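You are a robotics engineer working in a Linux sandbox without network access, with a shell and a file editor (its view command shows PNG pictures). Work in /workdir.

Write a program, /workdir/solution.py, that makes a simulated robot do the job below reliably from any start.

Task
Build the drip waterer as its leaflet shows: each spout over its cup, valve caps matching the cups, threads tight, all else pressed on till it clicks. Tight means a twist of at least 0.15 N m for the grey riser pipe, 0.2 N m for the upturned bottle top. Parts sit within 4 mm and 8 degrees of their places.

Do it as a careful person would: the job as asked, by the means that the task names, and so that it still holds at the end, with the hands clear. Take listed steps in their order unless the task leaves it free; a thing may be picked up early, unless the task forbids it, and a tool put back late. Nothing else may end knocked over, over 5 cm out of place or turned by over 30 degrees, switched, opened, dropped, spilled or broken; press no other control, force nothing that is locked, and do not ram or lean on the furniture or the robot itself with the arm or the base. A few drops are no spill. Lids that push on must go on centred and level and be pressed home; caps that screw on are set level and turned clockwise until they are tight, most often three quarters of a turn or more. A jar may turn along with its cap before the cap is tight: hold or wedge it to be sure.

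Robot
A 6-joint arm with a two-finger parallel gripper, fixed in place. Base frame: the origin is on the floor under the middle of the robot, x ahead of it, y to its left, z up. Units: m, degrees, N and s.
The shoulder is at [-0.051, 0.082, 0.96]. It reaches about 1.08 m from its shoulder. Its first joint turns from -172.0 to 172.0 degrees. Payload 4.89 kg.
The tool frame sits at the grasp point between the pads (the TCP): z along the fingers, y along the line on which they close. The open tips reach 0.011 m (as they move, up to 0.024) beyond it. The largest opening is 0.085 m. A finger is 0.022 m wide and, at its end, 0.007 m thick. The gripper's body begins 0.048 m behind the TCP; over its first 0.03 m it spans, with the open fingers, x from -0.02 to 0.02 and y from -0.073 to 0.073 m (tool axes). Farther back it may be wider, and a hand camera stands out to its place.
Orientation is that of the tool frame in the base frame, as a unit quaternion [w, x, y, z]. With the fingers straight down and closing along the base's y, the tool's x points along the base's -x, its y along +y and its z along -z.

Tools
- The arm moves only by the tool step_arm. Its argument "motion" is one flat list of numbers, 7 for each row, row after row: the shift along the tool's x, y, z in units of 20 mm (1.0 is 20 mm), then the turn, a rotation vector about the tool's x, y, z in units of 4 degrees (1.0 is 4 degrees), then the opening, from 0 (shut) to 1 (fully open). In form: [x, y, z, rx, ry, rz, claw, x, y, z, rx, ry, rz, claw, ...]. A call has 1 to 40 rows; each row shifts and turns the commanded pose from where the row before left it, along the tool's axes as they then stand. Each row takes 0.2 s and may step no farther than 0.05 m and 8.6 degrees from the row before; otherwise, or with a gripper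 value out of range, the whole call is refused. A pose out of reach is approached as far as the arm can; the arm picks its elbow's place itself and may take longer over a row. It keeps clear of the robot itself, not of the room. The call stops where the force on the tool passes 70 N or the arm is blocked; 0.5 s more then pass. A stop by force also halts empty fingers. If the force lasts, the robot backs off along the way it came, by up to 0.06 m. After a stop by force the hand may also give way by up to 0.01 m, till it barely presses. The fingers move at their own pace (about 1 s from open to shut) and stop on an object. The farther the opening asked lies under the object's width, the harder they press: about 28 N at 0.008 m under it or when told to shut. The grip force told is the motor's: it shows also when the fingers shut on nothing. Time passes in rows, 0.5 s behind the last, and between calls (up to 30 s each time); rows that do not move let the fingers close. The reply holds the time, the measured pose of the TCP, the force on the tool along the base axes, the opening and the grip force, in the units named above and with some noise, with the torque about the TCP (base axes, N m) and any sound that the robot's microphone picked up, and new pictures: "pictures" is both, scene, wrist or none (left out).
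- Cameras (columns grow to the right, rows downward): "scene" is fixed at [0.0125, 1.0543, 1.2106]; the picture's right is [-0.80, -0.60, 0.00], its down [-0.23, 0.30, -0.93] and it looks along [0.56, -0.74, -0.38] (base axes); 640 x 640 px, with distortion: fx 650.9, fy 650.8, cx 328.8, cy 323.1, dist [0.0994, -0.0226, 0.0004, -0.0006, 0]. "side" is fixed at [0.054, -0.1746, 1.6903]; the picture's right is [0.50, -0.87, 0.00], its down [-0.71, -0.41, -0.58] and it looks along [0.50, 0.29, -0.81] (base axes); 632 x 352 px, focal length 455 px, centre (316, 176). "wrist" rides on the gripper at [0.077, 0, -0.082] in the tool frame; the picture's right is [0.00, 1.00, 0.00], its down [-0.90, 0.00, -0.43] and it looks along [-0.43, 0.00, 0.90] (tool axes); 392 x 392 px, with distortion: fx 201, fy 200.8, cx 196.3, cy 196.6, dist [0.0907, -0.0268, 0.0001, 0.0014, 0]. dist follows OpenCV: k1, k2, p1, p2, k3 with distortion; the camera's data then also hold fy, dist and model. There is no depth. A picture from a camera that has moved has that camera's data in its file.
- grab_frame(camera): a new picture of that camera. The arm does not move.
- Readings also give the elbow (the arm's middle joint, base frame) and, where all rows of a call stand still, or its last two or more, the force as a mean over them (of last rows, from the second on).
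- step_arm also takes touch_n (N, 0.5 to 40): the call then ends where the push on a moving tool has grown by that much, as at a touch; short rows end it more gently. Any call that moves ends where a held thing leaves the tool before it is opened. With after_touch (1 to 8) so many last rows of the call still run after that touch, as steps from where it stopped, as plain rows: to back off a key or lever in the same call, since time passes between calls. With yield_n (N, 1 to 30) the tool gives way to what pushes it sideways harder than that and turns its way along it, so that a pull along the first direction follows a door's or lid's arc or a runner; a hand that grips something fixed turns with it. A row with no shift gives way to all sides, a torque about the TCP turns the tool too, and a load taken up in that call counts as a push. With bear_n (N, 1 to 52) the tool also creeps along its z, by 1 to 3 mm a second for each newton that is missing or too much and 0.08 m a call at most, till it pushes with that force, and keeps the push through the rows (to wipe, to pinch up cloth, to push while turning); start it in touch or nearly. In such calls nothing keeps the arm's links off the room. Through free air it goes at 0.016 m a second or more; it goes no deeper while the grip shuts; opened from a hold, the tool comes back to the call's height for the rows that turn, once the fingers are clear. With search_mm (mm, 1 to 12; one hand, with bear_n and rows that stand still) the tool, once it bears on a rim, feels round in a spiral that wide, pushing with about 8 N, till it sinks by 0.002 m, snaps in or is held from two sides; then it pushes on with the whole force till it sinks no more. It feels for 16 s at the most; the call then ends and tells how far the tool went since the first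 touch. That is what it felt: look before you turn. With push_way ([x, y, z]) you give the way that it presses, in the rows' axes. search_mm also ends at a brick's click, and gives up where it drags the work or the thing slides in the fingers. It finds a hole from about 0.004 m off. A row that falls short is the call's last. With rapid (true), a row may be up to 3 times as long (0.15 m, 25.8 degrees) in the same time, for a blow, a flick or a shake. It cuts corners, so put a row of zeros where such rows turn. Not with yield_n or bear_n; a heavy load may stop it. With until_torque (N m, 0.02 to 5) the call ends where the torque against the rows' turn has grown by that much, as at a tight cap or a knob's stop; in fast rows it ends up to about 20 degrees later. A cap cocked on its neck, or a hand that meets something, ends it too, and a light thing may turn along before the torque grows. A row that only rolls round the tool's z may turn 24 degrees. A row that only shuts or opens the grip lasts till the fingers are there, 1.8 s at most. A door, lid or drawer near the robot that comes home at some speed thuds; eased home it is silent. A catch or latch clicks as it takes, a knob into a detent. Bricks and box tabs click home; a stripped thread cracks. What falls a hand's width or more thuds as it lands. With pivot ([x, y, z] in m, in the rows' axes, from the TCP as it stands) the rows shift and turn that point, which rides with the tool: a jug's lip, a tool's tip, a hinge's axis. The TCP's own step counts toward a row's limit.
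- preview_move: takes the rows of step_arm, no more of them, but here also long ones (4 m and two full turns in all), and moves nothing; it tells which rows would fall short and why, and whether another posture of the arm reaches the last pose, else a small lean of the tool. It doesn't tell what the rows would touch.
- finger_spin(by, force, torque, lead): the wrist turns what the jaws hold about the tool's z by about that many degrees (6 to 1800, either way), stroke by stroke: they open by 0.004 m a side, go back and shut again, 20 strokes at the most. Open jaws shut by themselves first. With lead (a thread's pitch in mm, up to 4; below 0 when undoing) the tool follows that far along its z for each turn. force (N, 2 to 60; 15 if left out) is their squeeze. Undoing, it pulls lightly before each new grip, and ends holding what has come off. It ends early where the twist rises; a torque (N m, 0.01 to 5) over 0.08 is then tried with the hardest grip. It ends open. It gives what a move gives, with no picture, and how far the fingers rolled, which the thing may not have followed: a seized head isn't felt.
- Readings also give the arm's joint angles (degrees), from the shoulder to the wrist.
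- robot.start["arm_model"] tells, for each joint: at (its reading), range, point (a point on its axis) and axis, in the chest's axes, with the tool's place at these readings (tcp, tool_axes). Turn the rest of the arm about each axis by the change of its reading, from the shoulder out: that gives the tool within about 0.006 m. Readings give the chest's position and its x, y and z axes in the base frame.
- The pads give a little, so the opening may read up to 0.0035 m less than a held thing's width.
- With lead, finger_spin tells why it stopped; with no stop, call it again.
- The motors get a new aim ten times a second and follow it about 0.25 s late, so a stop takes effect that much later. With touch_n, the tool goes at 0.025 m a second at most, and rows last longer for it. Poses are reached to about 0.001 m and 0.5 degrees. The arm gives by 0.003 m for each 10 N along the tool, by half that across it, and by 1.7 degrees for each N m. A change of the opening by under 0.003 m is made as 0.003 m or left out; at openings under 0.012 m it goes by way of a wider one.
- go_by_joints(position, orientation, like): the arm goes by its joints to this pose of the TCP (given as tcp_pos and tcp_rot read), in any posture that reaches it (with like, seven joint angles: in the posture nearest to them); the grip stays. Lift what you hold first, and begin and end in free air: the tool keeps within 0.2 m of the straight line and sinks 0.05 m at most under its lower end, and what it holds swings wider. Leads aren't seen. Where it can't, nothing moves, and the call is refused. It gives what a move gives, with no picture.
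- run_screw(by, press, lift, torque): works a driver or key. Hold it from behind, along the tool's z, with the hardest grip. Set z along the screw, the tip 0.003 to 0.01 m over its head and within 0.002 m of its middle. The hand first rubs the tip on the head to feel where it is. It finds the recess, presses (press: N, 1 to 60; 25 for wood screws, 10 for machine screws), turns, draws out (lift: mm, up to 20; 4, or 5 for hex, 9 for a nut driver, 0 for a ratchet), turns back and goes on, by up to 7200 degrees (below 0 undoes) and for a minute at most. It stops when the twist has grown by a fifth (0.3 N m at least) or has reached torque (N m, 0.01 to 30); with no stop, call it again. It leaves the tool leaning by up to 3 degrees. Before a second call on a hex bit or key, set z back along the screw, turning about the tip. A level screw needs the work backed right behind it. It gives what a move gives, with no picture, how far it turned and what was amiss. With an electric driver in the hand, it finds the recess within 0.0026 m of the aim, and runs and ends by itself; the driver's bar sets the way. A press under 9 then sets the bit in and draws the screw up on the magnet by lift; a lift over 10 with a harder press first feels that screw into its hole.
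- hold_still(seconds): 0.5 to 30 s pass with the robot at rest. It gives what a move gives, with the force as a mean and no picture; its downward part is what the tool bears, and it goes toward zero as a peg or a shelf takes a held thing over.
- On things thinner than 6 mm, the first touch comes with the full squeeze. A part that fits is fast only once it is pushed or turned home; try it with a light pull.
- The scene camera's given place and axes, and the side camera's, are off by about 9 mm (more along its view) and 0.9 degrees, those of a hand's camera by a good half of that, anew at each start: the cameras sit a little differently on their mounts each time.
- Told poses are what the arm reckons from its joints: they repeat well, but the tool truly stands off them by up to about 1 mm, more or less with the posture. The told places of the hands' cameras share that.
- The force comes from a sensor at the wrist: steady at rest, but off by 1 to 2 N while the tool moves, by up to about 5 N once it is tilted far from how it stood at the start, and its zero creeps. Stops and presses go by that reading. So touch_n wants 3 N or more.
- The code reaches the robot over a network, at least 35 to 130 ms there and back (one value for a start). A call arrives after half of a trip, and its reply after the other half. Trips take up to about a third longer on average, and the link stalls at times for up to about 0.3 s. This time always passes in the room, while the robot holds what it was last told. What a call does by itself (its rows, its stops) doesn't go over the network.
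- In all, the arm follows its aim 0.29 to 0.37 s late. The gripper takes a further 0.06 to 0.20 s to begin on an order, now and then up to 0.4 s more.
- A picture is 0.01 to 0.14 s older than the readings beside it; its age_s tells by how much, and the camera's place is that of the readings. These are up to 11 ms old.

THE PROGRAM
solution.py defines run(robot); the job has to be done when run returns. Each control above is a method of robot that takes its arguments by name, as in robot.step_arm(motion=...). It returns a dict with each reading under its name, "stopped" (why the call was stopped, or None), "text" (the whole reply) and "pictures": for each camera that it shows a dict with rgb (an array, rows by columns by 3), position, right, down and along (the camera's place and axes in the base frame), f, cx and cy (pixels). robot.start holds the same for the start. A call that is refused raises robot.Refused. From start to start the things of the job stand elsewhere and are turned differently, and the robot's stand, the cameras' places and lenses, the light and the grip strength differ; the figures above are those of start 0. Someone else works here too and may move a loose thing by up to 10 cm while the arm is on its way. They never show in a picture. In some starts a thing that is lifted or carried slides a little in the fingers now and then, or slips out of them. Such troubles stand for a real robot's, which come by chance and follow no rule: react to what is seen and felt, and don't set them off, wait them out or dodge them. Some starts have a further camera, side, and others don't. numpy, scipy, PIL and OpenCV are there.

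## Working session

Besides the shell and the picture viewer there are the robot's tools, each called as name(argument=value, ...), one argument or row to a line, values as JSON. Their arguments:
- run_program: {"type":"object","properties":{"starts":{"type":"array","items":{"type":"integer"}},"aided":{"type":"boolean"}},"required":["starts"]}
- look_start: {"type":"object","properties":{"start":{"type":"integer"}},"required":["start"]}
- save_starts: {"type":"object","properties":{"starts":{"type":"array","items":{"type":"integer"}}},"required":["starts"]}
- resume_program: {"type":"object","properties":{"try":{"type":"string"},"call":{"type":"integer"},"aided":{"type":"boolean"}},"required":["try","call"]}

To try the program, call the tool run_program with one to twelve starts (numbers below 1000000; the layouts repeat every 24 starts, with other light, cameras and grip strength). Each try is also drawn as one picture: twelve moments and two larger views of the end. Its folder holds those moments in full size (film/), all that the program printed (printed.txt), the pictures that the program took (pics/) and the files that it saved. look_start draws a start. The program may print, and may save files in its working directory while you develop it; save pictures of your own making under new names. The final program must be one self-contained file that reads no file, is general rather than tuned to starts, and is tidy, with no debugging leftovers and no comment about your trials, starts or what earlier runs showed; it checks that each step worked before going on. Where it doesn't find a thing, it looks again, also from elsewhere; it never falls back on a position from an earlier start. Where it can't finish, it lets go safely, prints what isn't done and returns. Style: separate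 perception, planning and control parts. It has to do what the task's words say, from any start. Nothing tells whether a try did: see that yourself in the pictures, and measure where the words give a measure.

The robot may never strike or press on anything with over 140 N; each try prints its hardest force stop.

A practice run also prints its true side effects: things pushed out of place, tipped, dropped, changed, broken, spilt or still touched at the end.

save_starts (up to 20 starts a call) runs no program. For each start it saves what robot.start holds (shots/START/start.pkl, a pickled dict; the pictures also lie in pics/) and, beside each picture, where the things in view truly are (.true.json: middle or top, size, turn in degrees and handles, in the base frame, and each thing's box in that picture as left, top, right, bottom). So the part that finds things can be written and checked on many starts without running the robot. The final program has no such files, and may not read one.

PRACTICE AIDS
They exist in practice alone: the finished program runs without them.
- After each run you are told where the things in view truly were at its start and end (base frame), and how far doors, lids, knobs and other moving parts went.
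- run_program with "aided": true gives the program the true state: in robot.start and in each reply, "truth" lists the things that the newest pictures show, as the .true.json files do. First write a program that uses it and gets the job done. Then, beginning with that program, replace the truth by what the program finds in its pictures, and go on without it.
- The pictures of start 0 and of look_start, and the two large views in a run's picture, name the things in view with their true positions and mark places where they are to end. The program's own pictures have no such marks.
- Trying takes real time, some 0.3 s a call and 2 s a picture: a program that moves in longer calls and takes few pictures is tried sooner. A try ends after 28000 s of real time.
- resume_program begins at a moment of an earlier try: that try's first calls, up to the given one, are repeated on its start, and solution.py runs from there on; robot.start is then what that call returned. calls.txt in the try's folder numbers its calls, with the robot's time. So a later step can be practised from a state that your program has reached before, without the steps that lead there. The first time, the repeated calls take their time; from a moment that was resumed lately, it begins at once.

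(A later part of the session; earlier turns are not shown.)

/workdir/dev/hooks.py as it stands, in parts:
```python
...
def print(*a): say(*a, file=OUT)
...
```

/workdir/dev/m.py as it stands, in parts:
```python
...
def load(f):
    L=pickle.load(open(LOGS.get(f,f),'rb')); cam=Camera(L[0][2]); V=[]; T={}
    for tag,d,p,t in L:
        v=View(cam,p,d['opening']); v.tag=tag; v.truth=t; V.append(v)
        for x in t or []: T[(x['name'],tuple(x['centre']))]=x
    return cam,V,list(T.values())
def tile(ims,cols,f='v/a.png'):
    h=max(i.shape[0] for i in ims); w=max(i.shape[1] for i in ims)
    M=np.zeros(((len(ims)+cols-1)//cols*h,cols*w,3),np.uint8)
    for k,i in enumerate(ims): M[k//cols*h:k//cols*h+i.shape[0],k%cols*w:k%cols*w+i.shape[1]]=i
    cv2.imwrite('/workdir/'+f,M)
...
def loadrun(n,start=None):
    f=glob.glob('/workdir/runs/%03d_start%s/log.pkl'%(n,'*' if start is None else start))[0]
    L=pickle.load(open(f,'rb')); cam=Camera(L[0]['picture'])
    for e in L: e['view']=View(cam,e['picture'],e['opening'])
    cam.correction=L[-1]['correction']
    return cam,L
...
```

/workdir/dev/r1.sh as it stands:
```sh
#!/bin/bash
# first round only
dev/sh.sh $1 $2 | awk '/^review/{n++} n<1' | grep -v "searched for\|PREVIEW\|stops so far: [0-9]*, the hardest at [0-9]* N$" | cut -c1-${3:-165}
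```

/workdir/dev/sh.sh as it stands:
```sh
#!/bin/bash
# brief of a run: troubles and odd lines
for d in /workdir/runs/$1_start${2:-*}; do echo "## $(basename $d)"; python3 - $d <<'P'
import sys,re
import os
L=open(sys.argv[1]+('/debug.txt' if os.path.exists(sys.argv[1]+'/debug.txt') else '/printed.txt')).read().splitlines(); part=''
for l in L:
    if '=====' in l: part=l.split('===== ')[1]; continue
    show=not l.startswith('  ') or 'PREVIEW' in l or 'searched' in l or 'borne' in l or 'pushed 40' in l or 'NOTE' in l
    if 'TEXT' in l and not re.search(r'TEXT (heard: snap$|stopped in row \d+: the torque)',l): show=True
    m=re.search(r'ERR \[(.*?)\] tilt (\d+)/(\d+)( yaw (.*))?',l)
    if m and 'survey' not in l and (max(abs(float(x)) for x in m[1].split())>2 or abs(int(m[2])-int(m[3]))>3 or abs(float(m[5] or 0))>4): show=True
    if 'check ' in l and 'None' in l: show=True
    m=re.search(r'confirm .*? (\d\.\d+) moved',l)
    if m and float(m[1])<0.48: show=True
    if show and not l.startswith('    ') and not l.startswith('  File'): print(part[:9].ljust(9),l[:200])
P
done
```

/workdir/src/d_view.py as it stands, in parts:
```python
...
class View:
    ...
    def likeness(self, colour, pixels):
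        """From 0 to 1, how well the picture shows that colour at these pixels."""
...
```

run_program(
  starts=[173,1031,1092,1110,1116,1111,1039,1046,1104,1108,1048,1062],
  aided=true,
)

```text
start 173: the program ran to its end; ended at 1484 s after 721 calls; force stops 0; side effects: none; picture: runs/041_start173/film.png
truly, at the start (base frame, m): slate waterer base middle [0.665, 0.255, 0.749], turned -87.0 degrees; red succulent cup middle [0.547, -0.015, 0.757], turned 21.0 degrees; orange strainer middle [0.673, 0.638, 0.745], turned -170.0 degrees; blue succulent cup middle [0.497, 0.135, 0.757], turned -40.0 degrees; white succulent cup middle [0.46, 0.302, 0.757], turned 63.0 degrees; yellow succulent cup middle [0.447, 0.593, 0.757], turned -126.0 degrees; blue valve cap middle [0.53, 0.416, 0.73], turned 48.0 degrees; yellow valve cap middle [0.486, 0.475, 0.73], turned -163.0 degrees; copper spout middle [0.762, -0.11, 0.787], turned 176.0 degrees; copper spout middle [0.702, -0.106, 0.787], turned 176.0 degrees; copper spout middle [0.822, -0.114, 0.787], turned 176.0 degrees; white valve cap middle [0.446, 0.406, 0.73], turned -20.0 degrees; copper spout middle [0.882, -0.118, 0.787], turned 176.0 degrees; black drain cap middle [0.539, 0.212, 0.73], turned -67.0 degrees; grey riser pipe middle [0.596, 0.571, 0.735], turned 62.0 degrees; red valve cap middle [0.537, 0.342, 0.73], turned -146.0 degrees
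truly, at the end (base frame, m): slate waterer base middle [0.665, 0.255, 0.749], turned -88.0 degrees; red succulent cup middle [0.612, 0.342, 0.775], turned -146.0 degrees; orange strainer middle [0.713, 0.422, 0.87], turned -157.0 degrees; blue succulent cup middle [0.618, 0.193, 0.775], turned -149.0 degrees; white succulent cup middle [0.622, 0.118, 0.775], turned -146.0 degrees; yellow succulent cup middle [0.616, 0.269, 0.775], turned -148.0 degrees; blue valve cap middle [0.724, 0.202, 0.775], turned 18.0 degrees; yellow valve cap middle [0.72, 0.277, 0.775], turned 175.0 degrees; copper spout middle [0.654, 0.275, 0.82], turned -88.0 degrees; copper spout middle [0.651, 0.35, 0.82], turned -88.0 degrees; copper spout middle [0.657, 0.2, 0.82], turned -89.0 degrees; white valve cap middle [0.727, 0.127, 0.775], turned -53.0 degrees; copper spout middle [0.66, 0.124, 0.82], turned -87.0 degrees; black drain cap middle [0.729, 0.079, 0.774], turned -79.0 degrees; grey riser pipe middle [0.714, 0.422, 0.819], turned -170.0 degrees; red valve cap middle [0.717, 0.352, 0.775], turned -100.0 degrees
END [] robot 1483s real 1277s cpu 85s pics 168

start 1031: the program ran to its end; ended at 1404 s after 700 calls; force stops 0; side effects: none; picture: runs/041_start1031/film.png
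truly, at the start (base frame, m): slate waterer base middle [0.723, 0.199, 0.749], turned -177.0 degrees; red succulent cup middle [0.474, 0.038, 0.757], turned 12.0 degrees; orange strainer middle [0.512, 0.526, 0.728], turned 74.0 degrees; blue succulent cup middle [0.46, -0.062, 0.757], turned 147.0 degrees; white succulent cup middle [0.442, 0.557, 0.757], turned -141.0 degrees; yellow succulent cup middle [0.519, 0.41, 0.757], turned -26.0 degrees; blue valve cap middle [0.721, 0.449, 0.73], turned 98.0 degrees; yellow valve cap middle [0.801, 0.077, 0.73], turned 128.0 degrees; copper spout middle [0.667, -0.051, 0.787], turned -179.0 degrees; copper spout middle [0.607, -0.052, 0.787], turned -179.0 degrees; copper spout middle [0.727, -0.05, 0.787], turned -179.0 degrees; white valve cap middle [0.517, 0.502, 0.73], turned -8.0 degrees; copper spout middle [0.787, -0.049, 0.787], turned -179.0 degrees; black drain cap middle [0.697, 0.324, 0.73], turned 35.0 degrees; grey riser pipe middle [0.638, 0.427, 0.735], turned 103.0 degrees; red valve cap middle [0.507, 0.634, 0.73], turned -162.0 degrees
truly, at the end (base frame, m): slate waterer base middle [0.684, 0.196, 0.749], turned -178.0 degrees; red succulent cup middle [0.774, 0.249, 0.775], turned 120.0 degrees; orange strainer middle [0.851, 0.146, 0.87], turned 27.0 degrees; blue succulent cup middle [0.623, 0.244, 0.775], turned 124.0 degrees; white succulent cup middle [0.549, 0.242, 0.775], turned 121.0 degrees; yellow succulent cup middle [0.698, 0.247, 0.775], turned 120.0 degrees; blue valve cap middle [0.631, 0.139, 0.775], turned 37.0 degrees; yellow valve cap middle [0.706, 0.141, 0.775], turned 103.0 degrees; copper spout middle [0.629, 0.205, 0.82], turned -178.0 degrees; copper spout middle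 [0.554, 0.203, 0.82], turned -178.0 degrees; copper spout middle [0.704, 0.208, 0.82], turned -178.0 degrees; white valve cap middle [0.556, 0.136, 0.775], turned -145.0 degrees; copper spout middle [0.779, 0.21, 0.82], turned -178.0 degrees; black drain cap middle [0.508, 0.135, 0.774], turned 95.0 degrees; grey riser pipe middle [0.851, 0.146, 0.819], turned -151.0 degrees; red valve cap middle [0.781, 0.144, 0.775], turned 53.0 degrees
END [] robot 1404s real 1284s cpu 121s pics 167

start 1092: the program ran to its end; ended at 1438 s after 741 calls; force stops 0; side effects: none; picture: runs/041_start1092/film.png
truly, at the start (base frame, m): slate waterer base middle [0.699, 0.242, 0.749], turned -93.0 degrees; red succulent cup middle [0.524, 0.025, 0.757], turned 116.0 degrees; orange strainer middle [0.542, 0.581, 0.74], turned 128.0 degrees; blue succulent cup middle [0.571, -0.127, 0.757], turned 129.0 degrees; white succulent cup middle [0.5, 0.466, 0.757], turned -151.0 degrees; yellow succulent cup middle [0.65, 0.578, 0.757], turned -62.0 degrees; blue valve cap middle [0.791, 0.486, 0.73], turned -76.0 degrees; yellow valve cap middle [0.481, 0.305, 0.73], turned 129.0 degrees; copper spout middle [0.849, -0.089, 0.787], turned 177.0 degrees; copper spout middle [0.789, -0.086, 0.787], turned 177.0 degrees; copper spout middle [0.909, -0.092, 0.787], turned 177.0 degrees; white valve cap middle [0.55, 0.268, 0.73], turned 59.0 degrees; copper spout middle [0.969, -0.095, 0.787], turned 177.0 degrees; black drain cap middle [0.554, 0.361, 0.73], turned 140.0 degrees; grey riser pipe middle [0.653, 0.492, 0.735], turned 174.0 degrees; red valve cap middle [0.54, 0.109, 0.73], turned 77.0 degrees
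truly, at the end (base frame, m): slate waterer base middle [0.699, 0.243, 0.749], turned -93.0 degrees; red succulent cup middle [0.656, 0.335, 0.775], turned -151.0 degrees; orange strainer middle [0.765, 0.404, 0.87], turned 90.0 degrees; blue succulent cup middle [0.647, 0.186, 0.775], turned -150.0 degrees; white succulent cup middle [0.642, 0.111, 0.775], turned -153.0 degrees; yellow succulent cup middle [0.651, 0.262, 0.775], turned -155.0 degrees; blue valve cap middle [0.752, 0.184, 0.775], turned -153.0 degrees; yellow valve cap middle [0.757, 0.259, 0.775], turned 122.0 degrees; copper spout middle [0.69, 0.263, 0.82], turned -94.0 degrees; copper spout middle [0.695, 0.339, 0.82], turned -95.0 degrees; copper spout middle [0.686, 0.189, 0.82], turned -94.0 degrees; white valve cap middle [0.747, 0.11, 0.775], turned 38.0 degrees; copper spout middle [0.681, 0.113, 0.82], turned -92.0 degrees; black drain cap middle [0.745, 0.062, 0.774], turned 116.0 degrees; grey riser pipe middle [0.765, 0.404, 0.819], turned -63.0 degrees; red valve cap middle [0.761, 0.334, 0.775], turned 90.0 degrees
END [] robot 1438s real 1246s cpu 82s pics 180

start 1110: the program ran to its end; ended at 1563 s after 806 calls; force stops 0; side effects: none; picture: runs/041_start1110/film.png
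truly, at the start (base frame, m): slate waterer base middle [0.706, 0.287, 0.749], turned -91.0 degrees; red succulent cup middle [0.952, 0.109, 0.757], turned 7.0 degrees; orange strainer middle [0.592, 0.658, 0.74], turned -17.0 degrees; blue succulent cup middle [0.55, 0.246, 0.757], turned 120.0 degrees; white succulent cup middle [0.661, 0.561, 0.757], turned -11.0 degrees; yellow succulent cup middle [0.517, 0.629, 0.757], turned -80.0 degrees; blue valve cap middle [0.516, 0.151, 0.73], turned 16.0 degrees; yellow valve cap middle [0.545, 0.051, 0.73], turned -23.0 degrees; copper spout middle [0.692, -0.056, 0.787], turned 159.0 degrees; copper spout middle [0.636, -0.034, 0.787], turned 159.0 degrees; copper spout middle [0.748, -0.077, 0.787], turned 159.0 degrees; white valve cap middle [0.586, 0.603, 0.73], turned 50.0 degrees; copper spout middle [0.804, -0.099, 0.787], turned 159.0 degrees; black drain cap middle [0.838, 0.227, 0.73], turned -15.0 degrees; grey riser pipe middle [0.499, 0.388, 0.735], turned -38.0 degrees; red valve cap middle [0.588, 0.441, 0.73], turned 64.0 degrees
truly, at the end (base frame, m): slate waterer base middle [0.706, 0.287, 0.749], turned -90.0 degrees; red succulent cup middle [0.658, 0.379, 0.775], turned -149.0 degrees; orange strainer middle [0.763, 0.452, 0.87], turned -36.0 degrees; blue succulent cup middle [0.655, 0.228, 0.775], turned -148.0 degrees; white succulent cup middle [0.655, 0.153, 0.775], turned -153.0 degrees; yellow succulent cup middle [0.656, 0.303, 0.775], turned -151.0 degrees; blue valve cap middle [0.762, 0.232, 0.775], turned 29.0 degrees; yellow valve cap middle [0.762, 0.307, 0.775], turned 4.0 degrees; copper spout middle [0.695, 0.232, 0.82], turned -91.0 degrees; copper spout middle [0.695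, 0.157, 0.82], turned -90.0 degrees; copper spout middle [0.696, 0.307, 0.82], turned -90.0 degrees; white valve cap middle [0.761, 0.157, 0.775], turned 9.0 degrees; copper spout middle [0.696, 0.382, 0.82], turned -90.0 degrees; black drain cap middle [0.761, 0.109, 0.774], turned -80.0 degrees; grey riser pipe middle [0.763, 0.452, 0.819], turned 168.0 degrees; red valve cap middle [0.763, 0.382, 0.775], turned 48.0 degrees
END [] robot 1563s real 1352s cpu 115s pics 190

start 1116: the program ran to its end; ended at 1313 s after 677 calls; force stops 0; side effects: none; picture: runs/041_start1116/film.png
truly, at the start (base frame, m): slate waterer base middle [0.699, 0.242, 0.749], turned -93.0 degrees; red succulent cup middle [0.524, 0.025, 0.757], turned 116.0 degrees; orange strainer middle [0.542, 0.581, 0.74], turned 128.0 degrees; blue succulent cup middle [0.571, -0.127, 0.757], turned 129.0 degrees; white succulent cup middle [0.5, 0.466, 0.757], turned -151.0 degrees; yellow succulent cup middle [0.65, 0.578, 0.757], turned -62.0 degrees; blue valve cap middle [0.791, 0.486, 0.73], turned -76.0 degrees; yellow valve cap middle [0.481, 0.305, 0.73], turned 129.0 degrees; copper spout middle [0.849, -0.089, 0.787], turned 177.0 degrees; copper spout middle [0.789, -0.086, 0.787], turned 177.0 degrees; copper spout middle [0.909, -0.092, 0.787], turned 177.0 degrees; white valve cap middle [0.55, 0.268, 0.73], turned 59.0 degrees; copper spout middle [0.969, -0.095, 0.787], turned 177.0 degrees; black drain cap middle [0.554, 0.361, 0.73], turned 140.0 degrees; grey riser pipe middle [0.653, 0.492, 0.735], turned 174.0 degrees; red valve cap middle [0.54, 0.109, 0.73], turned 77.0 degrees
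truly, at the end (base frame, m): slate waterer base middle [0.699, 0.242, 0.749], turned -93.0 degrees; red succulent cup middle [0.655, 0.336, 0.775], turned -153.0 degrees; orange strainer middle [0.765, 0.403, 0.87], turned 98.0 degrees; blue succulent cup middle [0.646, 0.185, 0.775], turned -153.0 degrees; white succulent cup middle [0.641, 0.111, 0.775], turned -152.0 degrees; yellow succulent cup middle [0.651, 0.262, 0.775], turned -155.0 degrees; blue valve cap middle [0.752, 0.184, 0.775], turned -153.0 degrees; yellow valve cap middle [0.756, 0.259, 0.775], turned 119.0 degrees; copper spout middle [0.69, 0.263, 0.82], turned -94.0 degrees; copper spout middle [0.694, 0.338, 0.82], turned -94.0 degrees; copper spout middle [0.685, 0.189, 0.82], turned -95.0 degrees; white valve cap middle [0.747, 0.109, 0.775], turned 37.0 degrees; copper spout middle [0.681, 0.113, 0.82], turned -94.0 degrees; black drain cap middle [0.744, 0.061, 0.774], turned 115.0 degrees; grey riser pipe middle [0.765, 0.404, 0.819], turned -80.0 degrees; red valve cap middle [0.761, 0.334, 0.775], turned 88.0 degrees
END [] robot 1312s real 1179s cpu 78s pics 162

start 1111: the program ran to its end; ended at 1204 s after 643 calls; force stops 0; side effects: none; picture: runs/041_start1111/film.png
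truly, at the start (base frame, m): slate waterer base middle [0.555, 0.25, 0.749], turned -90.0 degrees; red succulent cup middle [0.317, 0.05, 0.757], turned -80.0 degrees; orange strainer middle [0.476, 0.531, 0.74], turned 138.0 degrees; blue succulent cup middle [0.389, -0.126, 0.757], turned 25.0 degrees; white succulent cup middle [0.462, 0.601, 0.757], turned 1.0 degrees; yellow succulent cup middle [0.338, 0.47, 0.757], turned 172.0 degrees; blue valve cap middle [0.412, 0.39, 0.73], turned 173.0 degrees; yellow valve cap middle [0.424, 0.045, 0.73], turned -125.0 degrees; copper spout middle [0.582, -0.123, 0.787], turned -150.0 degrees; copper spout middle [0.53, -0.153, 0.787], turned -150.0 degrees; copper spout middle [0.635, -0.094, 0.787], turned -150.0 degrees; white valve cap middle [0.749, 0.288, 0.73], turned 64.0 degrees; copper spout middle [0.687, -0.064, 0.787], turned -150.0 degrees; black drain cap middle [0.395, 0.136, 0.73], turned 71.0 degrees; grey riser pipe middle [0.394, 0.279, 0.735], turned 164.0 degrees; red valve cap middle [0.418, 0.207, 0.73], turned -156.0 degrees
truly, at the end (base frame, m): slate waterer base middle [0.555, 0.25, 0.749], turned -90.0 degrees; red succulent cup middle [0.504, 0.341, 0.775], turned -150.0 degrees; orange strainer middle [0.61, 0.415, 0.87], turned 116.0 degrees; blue succulent cup middle [0.505, 0.191, 0.775], turned -148.0 degrees; white succulent cup middle [0.505, 0.116, 0.775], turned -151.0 degrees; yellow succulent cup middle [0.505, 0.266, 0.775], turned -150.0 degrees; blue valve cap middle [0.611, 0.195, 0.775], turned 145.0 degrees; yellow valve cap middle [0.611, 0.27, 0.775], turned -100.0 degrees; copper spout middle [0.544, 0.195, 0.82], turned -90.0 degrees; copper spout middle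 [0.544, 0.12, 0.82], turned -90.0 degrees; copper spout middle [0.544, 0.27, 0.82], turned -89.0 degrees; white valve cap middle [0.61, 0.12, 0.775], turned 1.0 degrees; copper spout middle [0.544, 0.345, 0.82], turned -90.0 degrees; black drain cap middle [0.61, 0.072, 0.774], turned 75.0 degrees; grey riser pipe middle [0.611, 0.415, 0.819], turned -41.0 degrees; red valve cap middle [0.611, 0.345, 0.775], turned -156.0 degrees
END [] robot 1204s real 1070s cpu 72s pics 150

start 1039: the program ran to its end; ended at 1178 s after 633 calls; force stops 0; side effects: none; picture: runs/041_start1039/film.png
truly, at the start (base frame, m): slate waterer base middle [0.555, 0.25, 0.749], turned -90.0 degrees; red succulent cup middle [0.317, 0.05, 0.757], turned -80.0 degrees; orange strainer middle [0.476, 0.531, 0.74], turned 138.0 degrees; blue succulent cup middle [0.389, -0.126, 0.757], turned 25.0 degrees; white succulent cup middle [0.462, 0.601, 0.757], turned 1.0 degrees; yellow succulent cup middle [0.338, 0.47, 0.757], turned 172.0 degrees; blue valve cap middle [0.412, 0.39, 0.73], turned 173.0 degrees; yellow valve cap middle [0.424, 0.045, 0.73], turned -125.0 degrees; copper spout middle [0.582, -0.123, 0.787], turned -150.0 degrees; copper spout middle [0.53, -0.153, 0.787], turned -150.0 degrees; copper spout middle [0.635, -0.094, 0.787], turned -150.0 degrees; white valve cap middle [0.749, 0.288, 0.73], turned 64.0 degrees; copper spout middle [0.687, -0.064, 0.787], turned -150.0 degrees; black drain cap middle [0.395, 0.136, 0.73], turned 71.0 degrees; grey riser pipe middle [0.394, 0.279, 0.735], turned 164.0 degrees; red valve cap middle [0.418, 0.207, 0.73], turned -156.0 degrees
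truly, at the end (base frame, m): slate waterer base middle [0.555, 0.25, 0.749], turned -90.0 degrees; red succulent cup middle [0.506, 0.341, 0.775], turned -151.0 degrees; orange strainer middle [0.612, 0.415, 0.87], turned 113.0 degrees; blue succulent cup middle [0.506, 0.19, 0.775], turned -154.0 degrees; white succulent cup middle [0.506, 0.115, 0.775], turned -147.0 degrees; yellow succulent cup middle [0.506, 0.265, 0.775], turned -150.0 degrees; blue valve cap middle [0.611, 0.195, 0.775], turned 144.0 degrees; yellow valve cap middle [0.611, 0.27, 0.775], turned -95.0 degrees; copper spout middle [0.544, 0.195, 0.82], turned -90.0 degrees; copper spout middle [0.544, 0.12, 0.82], turned -90.0 degrees; copper spout middle [0.545, 0.27, 0.82], turned -91.0 degrees; white valve cap middle [0.611, 0.12, 0.776], turned 2.0 degrees; copper spout middle [0.545, 0.345, 0.82], turned -90.0 degrees; black drain cap middle [0.611, 0.072, 0.774], turned 74.0 degrees; grey riser pipe middle [0.612, 0.415, 0.819], turned -68.0 degrees; red valve cap middle [0.611, 0.345, 0.775], turned -155.0 degrees
END [] robot 1178s real 1069s cpu 73s pics 150

start 1046: the program ran to its end; ended at 2481 s after 1402 calls; force stops 0; side effects: none; picture: runs/041_start1046/film.png
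truly, at the start (base frame, m): slate waterer base middle [0.708, 0.233, 0.749], turned -88.0 degrees; red succulent cup middle [0.561, 0.066, 0.757], turned -58.0 degrees; orange strainer middle [0.577, 0.516, 0.74], turned 65.0 degrees; blue succulent cup middle [0.562, -0.07, 0.757], turned 150.0 degrees; white succulent cup middle [0.462, 0.168, 0.757], turned -84.0 degrees; yellow succulent cup middle [0.567, 0.699, 0.757], turned -33.0 degrees; blue valve cap middle [0.507, 0.471, 0.73], turned 37.0 degrees; yellow valve cap middle [0.838, 0.135, 0.73], turned 72.0 degrees; copper spout middle [0.762, -0.126, 0.787], turned -162.0 degrees; copper spout middle [0.705, -0.145, 0.787], turned -162.0 degrees; copper spout middle [0.819, -0.107, 0.787], turned -162.0 degrees; white valve cap middle [0.588, 0.208, 0.73], turned 27.0 degrees; copper spout middle [0.876, -0.088, 0.787], turned -162.0 degrees; black drain cap middle [0.53, 0.224, 0.73], turned -4.0 degrees; grey riser pipe middle [0.479, 0.342, 0.735], turned 130.0 degrees; red valve cap middle [0.586, 0.288, 0.73], turned 156.0 degrees
truly, at the end (base frame, m): slate waterer base middle [0.708, 0.233, 0.749], turned -88.0 degrees; red succulent cup middle [0.654, 0.321, 0.775], turned -149.0 degrees; orange strainer middle [0.757, 0.399, 0.87], turned 53.0 degrees; blue succulent cup middle [0.66, 0.171, 0.775], turned -146.0 degrees; white succulent cup middle [0.662, 0.096, 0.775], turned -149.0 degrees; yellow succulent cup middle [0.567, 0.699, 0.757], turned -33.0 degrees; blue valve cap middle [0.765, 0.18, 0.775], turned 10.0 degrees; yellow valve cap middle [0.763, 0.255, 0.775], turned 75.0 degrees; copper spout middle [0.699, 0.177, 0.82], turned -88.0 degrees; copper spout middle [0.702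, 0.102, 0.82], turned -87.0 degrees; copper spout middle [0.696, 0.251, 0.82], turned -86.0 degrees; white valve cap middle [0.768, 0.105, 0.775], turned 15.0 degrees; copper spout middle [0.694, 0.327, 0.82], turned -88.0 degrees; black drain cap middle [0.77, 0.057, 0.774], turned -7.0 degrees; grey riser pipe middle [0.758, 0.399, 0.819], turned 176.0 degrees; red valve cap middle [0.76, 0.33, 0.775], turned 147.0 degrees
END ['yellow cup', 'bottle top', 'lid'] robot 2481s real 2036s cpu 535s pics 421

start 1104: the program ran to its end; ended at 1423 s after 728 calls; force stops 0; side effects: none; picture: runs/041_start1104/film.png
truly, at the start (base frame, m): slate waterer base middle [0.62, 0.204, 0.749], turned -92.0 degrees; red succulent cup middle [0.406, -0.097, 0.757], turned 76.0 degrees; orange strainer middle [0.645, 0.45, 0.74], turned -66.0 degrees; blue succulent cup middle [0.413, 0.014, 0.757], turned -83.0 degrees; white succulent cup middle [0.418, 0.495, 0.757], turned -23.0 degrees; yellow succulent cup middle [0.529, 0.538, 0.757], turned -82.0 degrees; blue valve cap middle [0.5, 0.162, 0.73], turned -142.0 degrees; yellow valve cap middle [0.359, 0.239, 0.73], turned -57.0 degrees; copper spout middle [0.619, -0.139, 0.787], turned 160.0 degrees; copper spout middle [0.562, -0.119, 0.787], turned 160.0 degrees; copper spout middle [0.675, -0.16, 0.787], turned 160.0 degrees; white valve cap middle [0.458, 0.239, 0.73], turned 160.0 degrees; copper spout middle [0.732, -0.18, 0.787], turned 160.0 degrees; black drain cap middle [0.4, 0.162, 0.73], turned -84.0 degrees; grey riser pipe middle [0.465, 0.345, 0.735], turned -44.0 degrees; red valve cap middle [0.422, 0.088, 0.73], turned 96.0 degrees
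truly, at the end (base frame, m): slate waterer base middle [0.62, 0.204, 0.749], turned -92.0 degrees; red succulent cup middle [0.574, 0.297, 0.775], turned -155.0 degrees; orange strainer middle [0.682, 0.367, 0.87], turned -109.0 degrees; blue succulent cup middle [0.568, 0.147, 0.775], turned -154.0 degrees; white succulent cup middle [0.565, 0.071, 0.775], turned -152.0 degrees; yellow succulent cup middle [0.57, 0.222, 0.775], turned -153.0 degrees; blue valve cap middle [0.674, 0.147, 0.775], turned -159.0 degrees; yellow valve cap middle [0.677, 0.222, 0.775], turned -61.0 degrees; copper spout middle [0.607, 0.149, 0.82], turned -91.0 degrees; copper spout middle [0.605, 0.074, 0.82], turned -92.0 degrees; copper spout middle [0.61, 0.224, 0.82], turned -92.0 degrees; white valve cap middle [0.671, 0.072, 0.775], turned 137.0 degrees; copper spout middle [0.613, 0.299, 0.82], turned -92.0 degrees; black drain cap middle [0.669, 0.024, 0.774], turned -98.0 degrees; grey riser pipe middle [0.682, 0.367, 0.819], turned 139.0 degrees; red valve cap middle [0.68, 0.297, 0.775], turned 111.0 degrees
END [] robot 1422s real 1239s cpu 84s pics 167

start 1108: the program ran to its end; ended at 1204 s after 635 calls; force stops 0; side effects: none; picture: runs/041_start1108/film.png
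truly, at the start (base frame, m): slate waterer base middle [0.565, 0.172, 0.749], turned -91.0 degrees; red succulent cup middle [0.384, -0.074, 0.757], turned 145.0 degrees; orange strainer middle [0.591, 0.618, 0.74], turned -124.0 degrees; blue succulent cup middle [0.373, -0.209, 0.757], turned 94.0 degrees; white succulent cup middle [0.454, 0.448, 0.757], turned -6.0 degrees; yellow succulent cup middle [0.358, 0.534, 0.757], turned -177.0 degrees; blue valve cap middle [0.45, 0.308, 0.73], turned 25.0 degrees; yellow valve cap middle [0.754, 0.176, 0.73], turned -148.0 degrees; copper spout middle [0.56, -0.174, 0.787], turned 165.0 degrees; copper spout middle [0.502, -0.158, 0.787], turned 165.0 degrees; copper spout middle [0.618, -0.189, 0.787], turned 165.0 degrees; white valve cap middle [0.376, 0.242, 0.73], turned 111.0 degrees; copper spout middle [0.676, -0.205, 0.787], turned 165.0 degrees; black drain cap middle [0.388, 0.357, 0.73], turned 24.0 degrees; grey riser pipe middle [0.501, 0.516, 0.775], turned -59.0 degrees; red valve cap middle [0.433, 0.2, 0.73], turned -89.0 degrees
truly, at the end (base frame, m): slate waterer base middle [0.565, 0.172, 0.749], turned -91.0 degrees; red succulent cup middle [0.517, 0.263, 0.775], turned -149.0 degrees; orange strainer middle [0.625, 0.335, 0.87], turned -165.0 degrees; blue succulent cup middle [0.514, 0.113, 0.775], turned -153.0 degrees; white succulent cup middle [0.512, 0.038, 0.775], turned -153.0 degrees; yellow succulent cup middle [0.516, 0.189, 0.775], turned -150.0 degrees; blue valve cap middle [0.62, 0.115, 0.775], turned 11.0 degrees; yellow valve cap middle [0.622, 0.19, 0.775], turned -161.0 degrees; copper spout middle [0.553, 0.117, 0.82], turned -91.0 degrees; copper spout middle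 [0.551, 0.042, 0.82], turned -91.0 degrees; copper spout middle [0.555, 0.192, 0.82], turned -91.0 degrees; white valve cap middle [0.618, 0.04, 0.775], turned 72.0 degrees; copper spout middle [0.557, 0.267, 0.82], turned -91.0 degrees; black drain cap middle [0.617, -0.008, 0.774], turned -11.0 degrees; grey riser pipe middle [0.625, 0.335, 0.819], turned -83.0 degrees; red valve cap middle [0.623, 0.265, 0.775], turned -81.0 degrees
END [] robot 1204s real 1074s cpu 69s pics 150

start 1048: the program ran to its end; ended at 1243 s after 652 calls; force stops 0; side effects: none; picture: runs/041_start1048/film.png
truly, at the start (base frame, m): slate waterer base middle [0.562, 0.215, 0.749], turned -90.0 degrees; red succulent cup middle [0.775, 0.091, 0.757], turned 52.0 degrees; orange strainer middle [0.492, 0.729, 0.74], turned -52.0 degrees; blue succulent cup middle [0.407, -0.017, 0.757], turned -160.0 degrees; white succulent cup middle [0.456, 0.527, 0.757], turned -133.0 degrees; yellow succulent cup middle [0.349, 0.606, 0.757], turned -88.0 degrees; blue valve cap middle [0.431, 0.323, 0.73], turned -103.0 degrees; yellow valve cap middle [0.416, 0.094, 0.73], turned 69.0 degrees; copper spout middle [0.615, -0.104, 0.787], turned -173.0 degrees; copper spout middle [0.556, -0.112, 0.787], turned -173.0 degrees; copper spout middle [0.675, -0.097, 0.787], turned -173.0 degrees; white valve cap middle [0.31, 0.445, 0.73], turned -19.0 degrees; copper spout middle [0.734, -0.089, 0.787], turned -173.0 degrees; black drain cap middle [0.325, -0.045, 0.73], turned -70.0 degrees; grey riser pipe middle [0.416, 0.412, 0.735], turned -102.0 degrees; red valve cap middle [0.322, 0.38, 0.73], turned -136.0 degrees
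truly, at the end (base frame, m): slate waterer base middle [0.562, 0.215, 0.749], turned -90.0 degrees; red succulent cup middle [0.51, 0.305, 0.775], turned -146.0 degrees; orange strainer middle [0.616, 0.381, 0.87], turned -82.0 degrees; blue succulent cup middle [0.513, 0.157, 0.775], turned -151.0 degrees; white succulent cup middle [0.512, 0.081, 0.775], turned -150.0 degrees; yellow succulent cup middle [0.511, 0.231, 0.775], turned -149.0 degrees; blue valve cap middle [0.618, 0.161, 0.775], turned -92.0 degrees; yellow valve cap middle [0.618, 0.236, 0.775], turned 97.0 degrees; copper spout middle [0.552, 0.16, 0.82], turned -89.0 degrees; copper spout middle [0.552, 0.085, 0.82], turned -88.0 degrees; copper spout middle [0.551, 0.234, 0.82], turned -87.0 degrees; white valve cap middle [0.619, 0.086, 0.775], turned -61.0 degrees; copper spout middle [0.55, 0.31, 0.82], turned -88.0 degrees; black drain cap middle [0.619, 0.038, 0.774], turned -67.0 degrees; grey riser pipe middle [0.617, 0.381, 0.819], turned -56.0 degrees; red valve cap middle [0.617, 0.311, 0.776], turned -167.0 degrees
END [] robot 1243s real 1148s cpu 70s pics 154

start 1062: the program ran to its end; ended at 1309 s after 680 calls; force stops 0; side effects: none; picture: runs/041_start1062/film.png
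truly, at the start (base frame, m): slate waterer base middle [0.706, 0.287, 0.749], turned -91.0 degrees; red succulent cup middle [0.952, 0.109, 0.757], turned 7.0 degrees; orange strainer middle [0.592, 0.658, 0.74], turned -17.0 degrees; blue succulent cup middle [0.55, 0.246, 0.757], turned 120.0 degrees; white succulent cup middle [0.661, 0.561, 0.757], turned -11.0 degrees; yellow succulent cup middle [0.517, 0.629, 0.757], turned -80.0 degrees; blue valve cap middle [0.516, 0.151, 0.73], turned 16.0 degrees; yellow valve cap middle [0.545, 0.051, 0.73], turned -23.0 degrees; copper spout middle [0.692, -0.056, 0.787], turned 159.0 degrees; copper spout middle [0.636, -0.034, 0.787], turned 159.0 degrees; copper spout middle [0.748, -0.077, 0.787], turned 159.0 degrees; white valve cap middle [0.586, 0.603, 0.73], turned 50.0 degrees; copper spout middle [0.804, -0.099, 0.787], turned 159.0 degrees; black drain cap middle [0.838, 0.227, 0.73], turned -15.0 degrees; grey riser pipe middle [0.499, 0.388, 0.735], turned -38.0 degrees; red valve cap middle [0.588, 0.441, 0.73], turned 64.0 degrees
truly, at the end (base frame, m): slate waterer base middle [0.706, 0.287, 0.749], turned -91.0 degrees; red succulent cup middle [0.658, 0.378, 0.775], turned -150.0 degrees; orange strainer middle [0.764, 0.452, 0.87], turned -41.0 degrees; blue succulent cup middle [0.656, 0.228, 0.775], turned -150.0 degrees; white succulent cup middle [0.656, 0.154, 0.775], turned -152.0 degrees; yellow succulent cup middle [0.656, 0.303, 0.775], turned -152.0 degrees; blue valve cap middle [0.762, 0.231, 0.775], turned 30.0 degrees; yellow valve cap middle [0.763, 0.306, 0.775], turned 2.0 degrees; copper spout middle [0.695, 0.232, 0.82], turned -90.0 degrees; copper spout middle [0.694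, 0.157, 0.82], turned -89.0 degrees; copper spout middle [0.696, 0.307, 0.82], turned -90.0 degrees; white valve cap middle [0.761, 0.156, 0.775], turned 5.0 degrees; copper spout middle [0.697, 0.382, 0.82], turned -90.0 degrees; black drain cap middle [0.761, 0.108, 0.774], turned -43.0 degrees; grey riser pipe middle [0.764, 0.451, 0.819], turned 164.0 degrees; red valve cap middle [0.763, 0.381, 0.775], turned 43.0 degrees
END [] robot 1309s real 1136s cpu 79s pics 161
```

```bash
cd /workdir; bash dev/r1.sh 041 1046 190 | head -40; grep -h survey runs/041_start1046/debug.txt | tail -1 | cut -c1-900; cat runs/041_start*/debug.txt | grep " weight " | sed 's/.*weight //; s/^\(red\|yellow\|blue\|white\) //' | awk '{v=$NF; $NF=""; k=$0; n[k]++; if(!(k in lo)||v<lo[k])lo[k]=v; if(!(k in hi)||v>hi[k])hi[k]=v; s[k]+=v} END{for(k in n) print k,n[k],lo[k],s[k]/n[k],hi[k]}'; grep -h "weight.*spout" runs/041_start*/debug.txt | awk '{print $NF}' | sort -n | tail -8 | tr '\n' ' '; for s in 173 1031 1092 1110 1116 1111 1039 1104 1108 1048 1062; do echo "$s: $(grep -v '^ ' runs/041_start$s/debug.txt | grep -v '^END' | tr '\n' ';')"; done
```

```text
## 041_start1046
survey      110s #77 confirm block 0.17 moved [ 0.0014 -0.0028  0.    ] 
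survey      125s #86 confirm block 0.29 moved [-0.0331  0.0005  0.    ] 
survey      190s #149 confirm yellow cup 0.38 moved [ 0.0056 -0.0054  0.    ] ERR [ 276.1 -320.2   -0.1] tilt 0/0 yaw 134.1
survey      207s #158 confirm yellow cup 0.29 moved [ 0.008  -0.0027  0.    ] ERR [ 282.7 -269.    -0.1] tilt 0/0 yaw -105.8
survey      228s #167 confirm yellow cup 0.34 moved [0.0058 0.0012 0.    ] ERR [ 299.  -330.3   -0.1] tilt 0/0 yaw 32.3
survey      268s #185 confirm yellow cup 0.14 moved [-0.0002  0.0061  0.    ] ERR [ 177.5 -588.8   -0.1] tilt 0/0 yaw -120.2
survey      292s #194 confirm yellow cup 0.13 moved [ 0.0065 -0.0057  0.    ] ERR [ 176.3 -457.8   -0.1] tilt 0/0 yaw 167.5
survey      343s #221 confirm yellow cup 0.15 moved [0.0029 0.0012 0.    ] ERR [ 175.3 -511.6   -0.1] tilt 0/0 yaw -110.6
survey      370s #230 confirm yellow cup 0.12 moved [0.0063 0.0045 0.    ] ERR [ 155.1 -550.6   -0.1] tilt 0/0 yaw -60.2
survey      480s #311 confirm lid 0.0 moved [0. 0. 0.] 
survey      496s #320 confirm lid 0.0 moved [0. 0. 0.] 
survey      569s #383 confirm lid 0.0 moved [0. 0. 0.] 
survey      589s #392 confirm lid 0.08 moved [ 0.0175  0.0099 -0.0223] 
yellow cu   658s #434 confirm yellow cup 0.28 moved [0.0065 0.0001 0.    ] ERR [ 282.8 -320.    -0.1] tilt 0/0 yaw 133.0
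yellow cu   674s #443 confirm yellow cup 0.13 moved [ 0.006  -0.0073  0.    ] ERR [ 175.8 -458.1   -0.1] tilt 0/0 yaw 173.2
yellow cu   694s #452 confirm yellow cup 0.28 moved [0.0059 0.0039 0.    ] ERR [ 298.8 -332.7   -0.1] tilt 0/0 yaw 29.1
yellow cu yellow cup: there is no way to take it
yellow cu   714s #462 confirm yellow cup 0.0 moved [0. 0. 0.] ERR [ 287.9 -274.    -7.2] tilt 21/0 yaw 165.7
yellow cu   730s #471 confirm yellow cup 0.19 moved [0.0076 0.0047 0.    ] ERR [ 287.  -297.7   -0.1] tilt 0/0 yaw -86.3
yellow cu   750s #480 confirm yellow cup 0.26 moved [ 0.0056 -0.0015  0.    ] ERR [ 298.3 -334.7   -0.1] tilt 0/0 yaw 40.8
yellow cu   792s #498 confirm yellow cup 0.16 moved [-0.0007 -0.0058  0.    ] ERR [ 282.6 -270.7   -0.1] tilt 0/0 yaw -126.5
yellow cu   814s #507 confirm yellow cup 0.14 moved [ 0.0016 -0.0038  0.    ] ERR [ 185.2 -455.9   -0.1] tilt 0/0 yaw 73.1
yellow cu   865s #534 confirm yellow cup 0.19 moved [-0.0016  0.0036  0.    ] ERR [ 183.8 -508.9   -0.1] tilt 0/0 yaw 1.0
yellow cu   894s #543 confirm yellow cup 0.21 moved [ 0.0026 -0.0003  0.0037] ERR [ 172.1 -569.5   28.1] tilt 31/0 yaw -85.6
yellow cu yellow cup: there is no way to take it
yellow cu   988s #607 confirm yellow cup 0.35 moved [ 0.0006  0.0003 -0.0008] ERR [ 280.2 -297.3   -0.1] tilt 0/0 yaw 148.6
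yellow cu   1005s #616 confirm yellow cup 0.22 moved [ 0.0004 -0.0084 -0.0002] ERR [ 285.2 -322.1  -32.7] tilt 0/0 yaw -87.6
yellow cu   1027s #625 confirm yellow cup 0.24 moved [ 0.0001 -0.0015  0.    ] ERR [ 280.7 -268.3   -0.1] tilt 0/0 yaw -131.9
yellow cu   1068s #643 confirm yellow cup 0.17 moved [0.0033 0.0035 0.    ] ERR [ 182.9 -444.6   -0.1] tilt 0/0 yaw 95.4
yellow cu   1091s #652 confirm yellow cup 0.22 moved [ 0.0065 -0.0006  0.    ] ERR [ 281.6 -340.2   -0.1] tilt 0/0 yaw -177.1
yellow cu   1141s #679 confirm yellow cup 0.2 moved [-0.0034 -0.0006  0.    ] ERR [ 183.4 -514.3   -0.1] tilt 0/0 yaw 3.5
yellow cu   1168s #688 confirm yellow cup 0.16 moved [0.004  0.0033 0.    ] ERR [ 189.3 -588.5   -0.1] tilt 0/0 yaw -11.3
yellow cu   1261s #760 elsewhere yellow cup 0.22 ERR [ 186.  -529.4   -0.1] tilt 0/0 yaw 73.6
yellow cu yellow cup: there is no way to take it
yellow cu   1293s #770 confirm yellow cup 0.3 moved [0.0037 0.0044 0.    ] ERR [ 279.3 -264.8   -0.1] tilt 0/0 yaw 152.5
yellow cu   1307s #779 confirm yellow cup 0.27 moved [0.0058 0.0016 0.    ] ERR [ 283.4 -268.8   -0.1] tilt 0/0 yaw -100.0
yellow cu   1325s #788 confirm yellow cup 0.25 moved [ 0.0047 -0.0015  0.    ] ERR [ 302.5 -331.1   -0.1] tilt 0/0 yaw 28.5
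yellow cu yellow cup: there is no way to take it
yellow cu   1347s #798 confirm yellow cup 0.0 moved [0. 0. 0.] ERR [ 278.5 -296.6   -2. ] tilt 22/0 yaw 149.3
  58s #50 survey [('base', 0.74, 'ERR [ 0.2 -1.2 -0.1] tilt 0/0 yaw 0.1'), ('leaflet', 0.75, ''), ('spout rack', 0.77, ''), ('block', 0.0, 'NONE'), ('red cup', 0.61, 'ERR [ 0.9 -1.5 -0.1] tilt 0/0 yaw -2.6'), ('yellow cup', 0.33, 'ERR [ 270.3 -314.8   -0.1] tilt 0/0 yaw 135.8'), ('blue cup', 0.58, 'ERR [ 0.5 -0.7 -0.1] tilt 0/0 yaw -1.0'), ('white cup', 0.59, 'ERR [ 0.4 -1.  -0.1] tilt 0/0 yaw 0.8'), ('red valve cap', 0.82, 'ERR [ 0.5 -1.1  0.4] tilt 0/0'), ('yellow valve cap', 0.81, 'ERR [ 1.1 -0.2  0.4] tilt 0/0'), ('blue valve cap', 0.77, 'ERR [ 0.1 -0.9  0.4] tilt 0/0'), ('white valve cap', 0.79, 'ERR [ 1.2 -0.8  0.4] tilt 0/0'), ("red cup's spout", 0.4, 'ERR [ 1.2 -1.4 -0.1] tilt 0/1 yaw 0.5'), ("yellow cup's spout", 0.41, 'ERR [ 0.9 -1.3 -0.1] tilt 0/1 yaw -0.3'), ("blue cup's spout", 0.43, 'ERR [ 1.2 -1.1 -0.1] tilt 0/1 yaw 0.2'), ("white cup's spout", 0.45, 'ERR [ 1.2 -0.9 -0.1] 
lid  11 0.2 0.672727 1.4
bottle top  14 0.0 0.921429 1.7
riser pipe  14 0.7 1.39286 2.0
strainer  12 -0.6 0.7 2.1
drain cap  17 -0.5 0.582353 1.2
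valve cap  48 -0.3 0.639583 1.4
cup's spout  48 -0.2 0.916667 1.8
cup  48 1.0 1.88125 3.5
1.3 1.4 1.5 1.5 1.5 1.5 1.7 1.8 173: The waterer is built.;
1031: strainer: the fingers did not get hold of it;The waterer is built.;
1092: blue cup: it is not to be seen in its place;blue cup: it is not to be seen in its place;blue cup: it is not to be seen in its place;white cup: it is no longer where it was;The waterer is built.;
1110: red cup: it is no longer where it was;drain cap: it is not there to be pressed;The waterer is built.;
1116: yellow cup: it is no longer where it was;The waterer is built.;
1111: The waterer is built.;
1039: The waterer is built.;
1104: white cup: it is not to be seen in its place;The waterer is built.;
1108: The waterer is built.;
1048: The waterer is built.;
1062: red cup: it is no longer where it was;The waterer is built.;
```

```bash
cd /workdir; cat > dev/t22.py <<'EOF'
exec(open('/workdir/dev/m.py').read())
import re
for f in sorted(glob.glob('/workdir/runs/041_*/log.pkl')):
    L=pickle.load(open(f,'rb')); print(f[-20:-8],[ (round(e['table'][0],3),np.round(e['table'][1],2),np.round(e['table'][2],2)) for e in (L[4],L[-1])])
cam,L=loadrun(41,1046)
G=np.stack(np.meshgrid(np.arange(392.),np.arange(392.)),-1)
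tile([cv2.resize(e['view'].rgb[...,::-1],(260,260)) for e in L[:5]]+[cv2.resize(cv2.cvtColor(np.uint8(255*e['view'].likeness('table',G)),cv2.COLOR_GRAY2BGR),(260,260)) for e in L[:5]],5)
print(np.exp(cam.table_tints[:8]))
EOF
python dev/t22.py
```

```text
41_start1031 [(np.float64(0.74), array([ 0.35, -0.31]), array([0.95, 0.89])), (np.float64(0.72), array([ 0.36, -0.32]), array([0.98, 0.93]))]
41_start1039 [(np.float64(0.74), array([ 0.26, -0.36]), array([0.86, 0.85])), (np.float64(0.719), array([ 0.26, -0.37]), array([0.88, 0.88]))]
41_start1046 [(np.float64(0.74), array([ 0.4 , -0.36]), array([1.  , 0.42])), (np.float64(0.72), array([ 0.41, -0.37]), array([1.03, 0.56]))]
41_start1048 [(np.float64(0.7), array([ 0.26, -0.38]), array([0.89, 0.89])), (np.float64(0.718), array([ 0.26, -0.37]), array([0.88, 0.88]))]
41_start1062 [(np.float64(0.72), array([ 0.41, -0.32]), array([1.03, 0.93])), (np.float64(0.72), array([ 0.41, -0.32]), array([1.03, 0.93]))]
41_start1092 [(np.float64(0.72), array([ 0.41, -0.37]), array([1.01, 0.86])), (np.float64(0.72), array([ 0.41, -0.37]), array([1.03, 0.88]))]
41_start1104 [(np.float64(0.72), array([ 0.31, -0.42]), array([0.93, 0.84])), (np.float64(0.72), array([ 0.31, -0.42]), array([0.93, 0.83]))]
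41_start1108 [(np.float64(0.74), array([ 0.26, -0.42]), array([0.87, 0.82])), (np.float64(0.72), array([ 0.26, -0.42]), array([0.88, 0.83]))]
41_start1110 [(np.float64(0.72), array([ 0.4 , -0.32]), array([1.03, 0.92])), (np.float64(0.72), array([ 0.41, -0.32]), array([1.03, 0.93]))]
41_start1111 [(np.float64(0.72), array([ 0.26, -0.37]), array([0.89, 0.89])), (np.float64(0.719), array([ 0.26, -0.37]), array([0.88, 0.88]))]
41_start1116 [(np.float64(0.72), array([ 0.4 , -0.36]), array([1.01, 0.86])), (np.float64(0.72), array([ 0.41, -0.37]), array([1.03, 0.88]))]
041_start173 [(np.float64(0.72), array([ 0.36, -0.38]), array([0.98, 0.87])), (np.float64(0.72), array([ 0.36, -0.37]), array([0.98, 0.88]))]
[[0.8971 1.     1.0769]
 [0.8852 1.     1.094 ]
 [0.8855 1.     1.0952]
 [0.8884 1.     1.0913]
 [0.8843 1.     1.0963]
 [0.8837 1.     1.0968]
 [0.8865 1.     1.0909]
 [0.885  1.     1.0989]]
```

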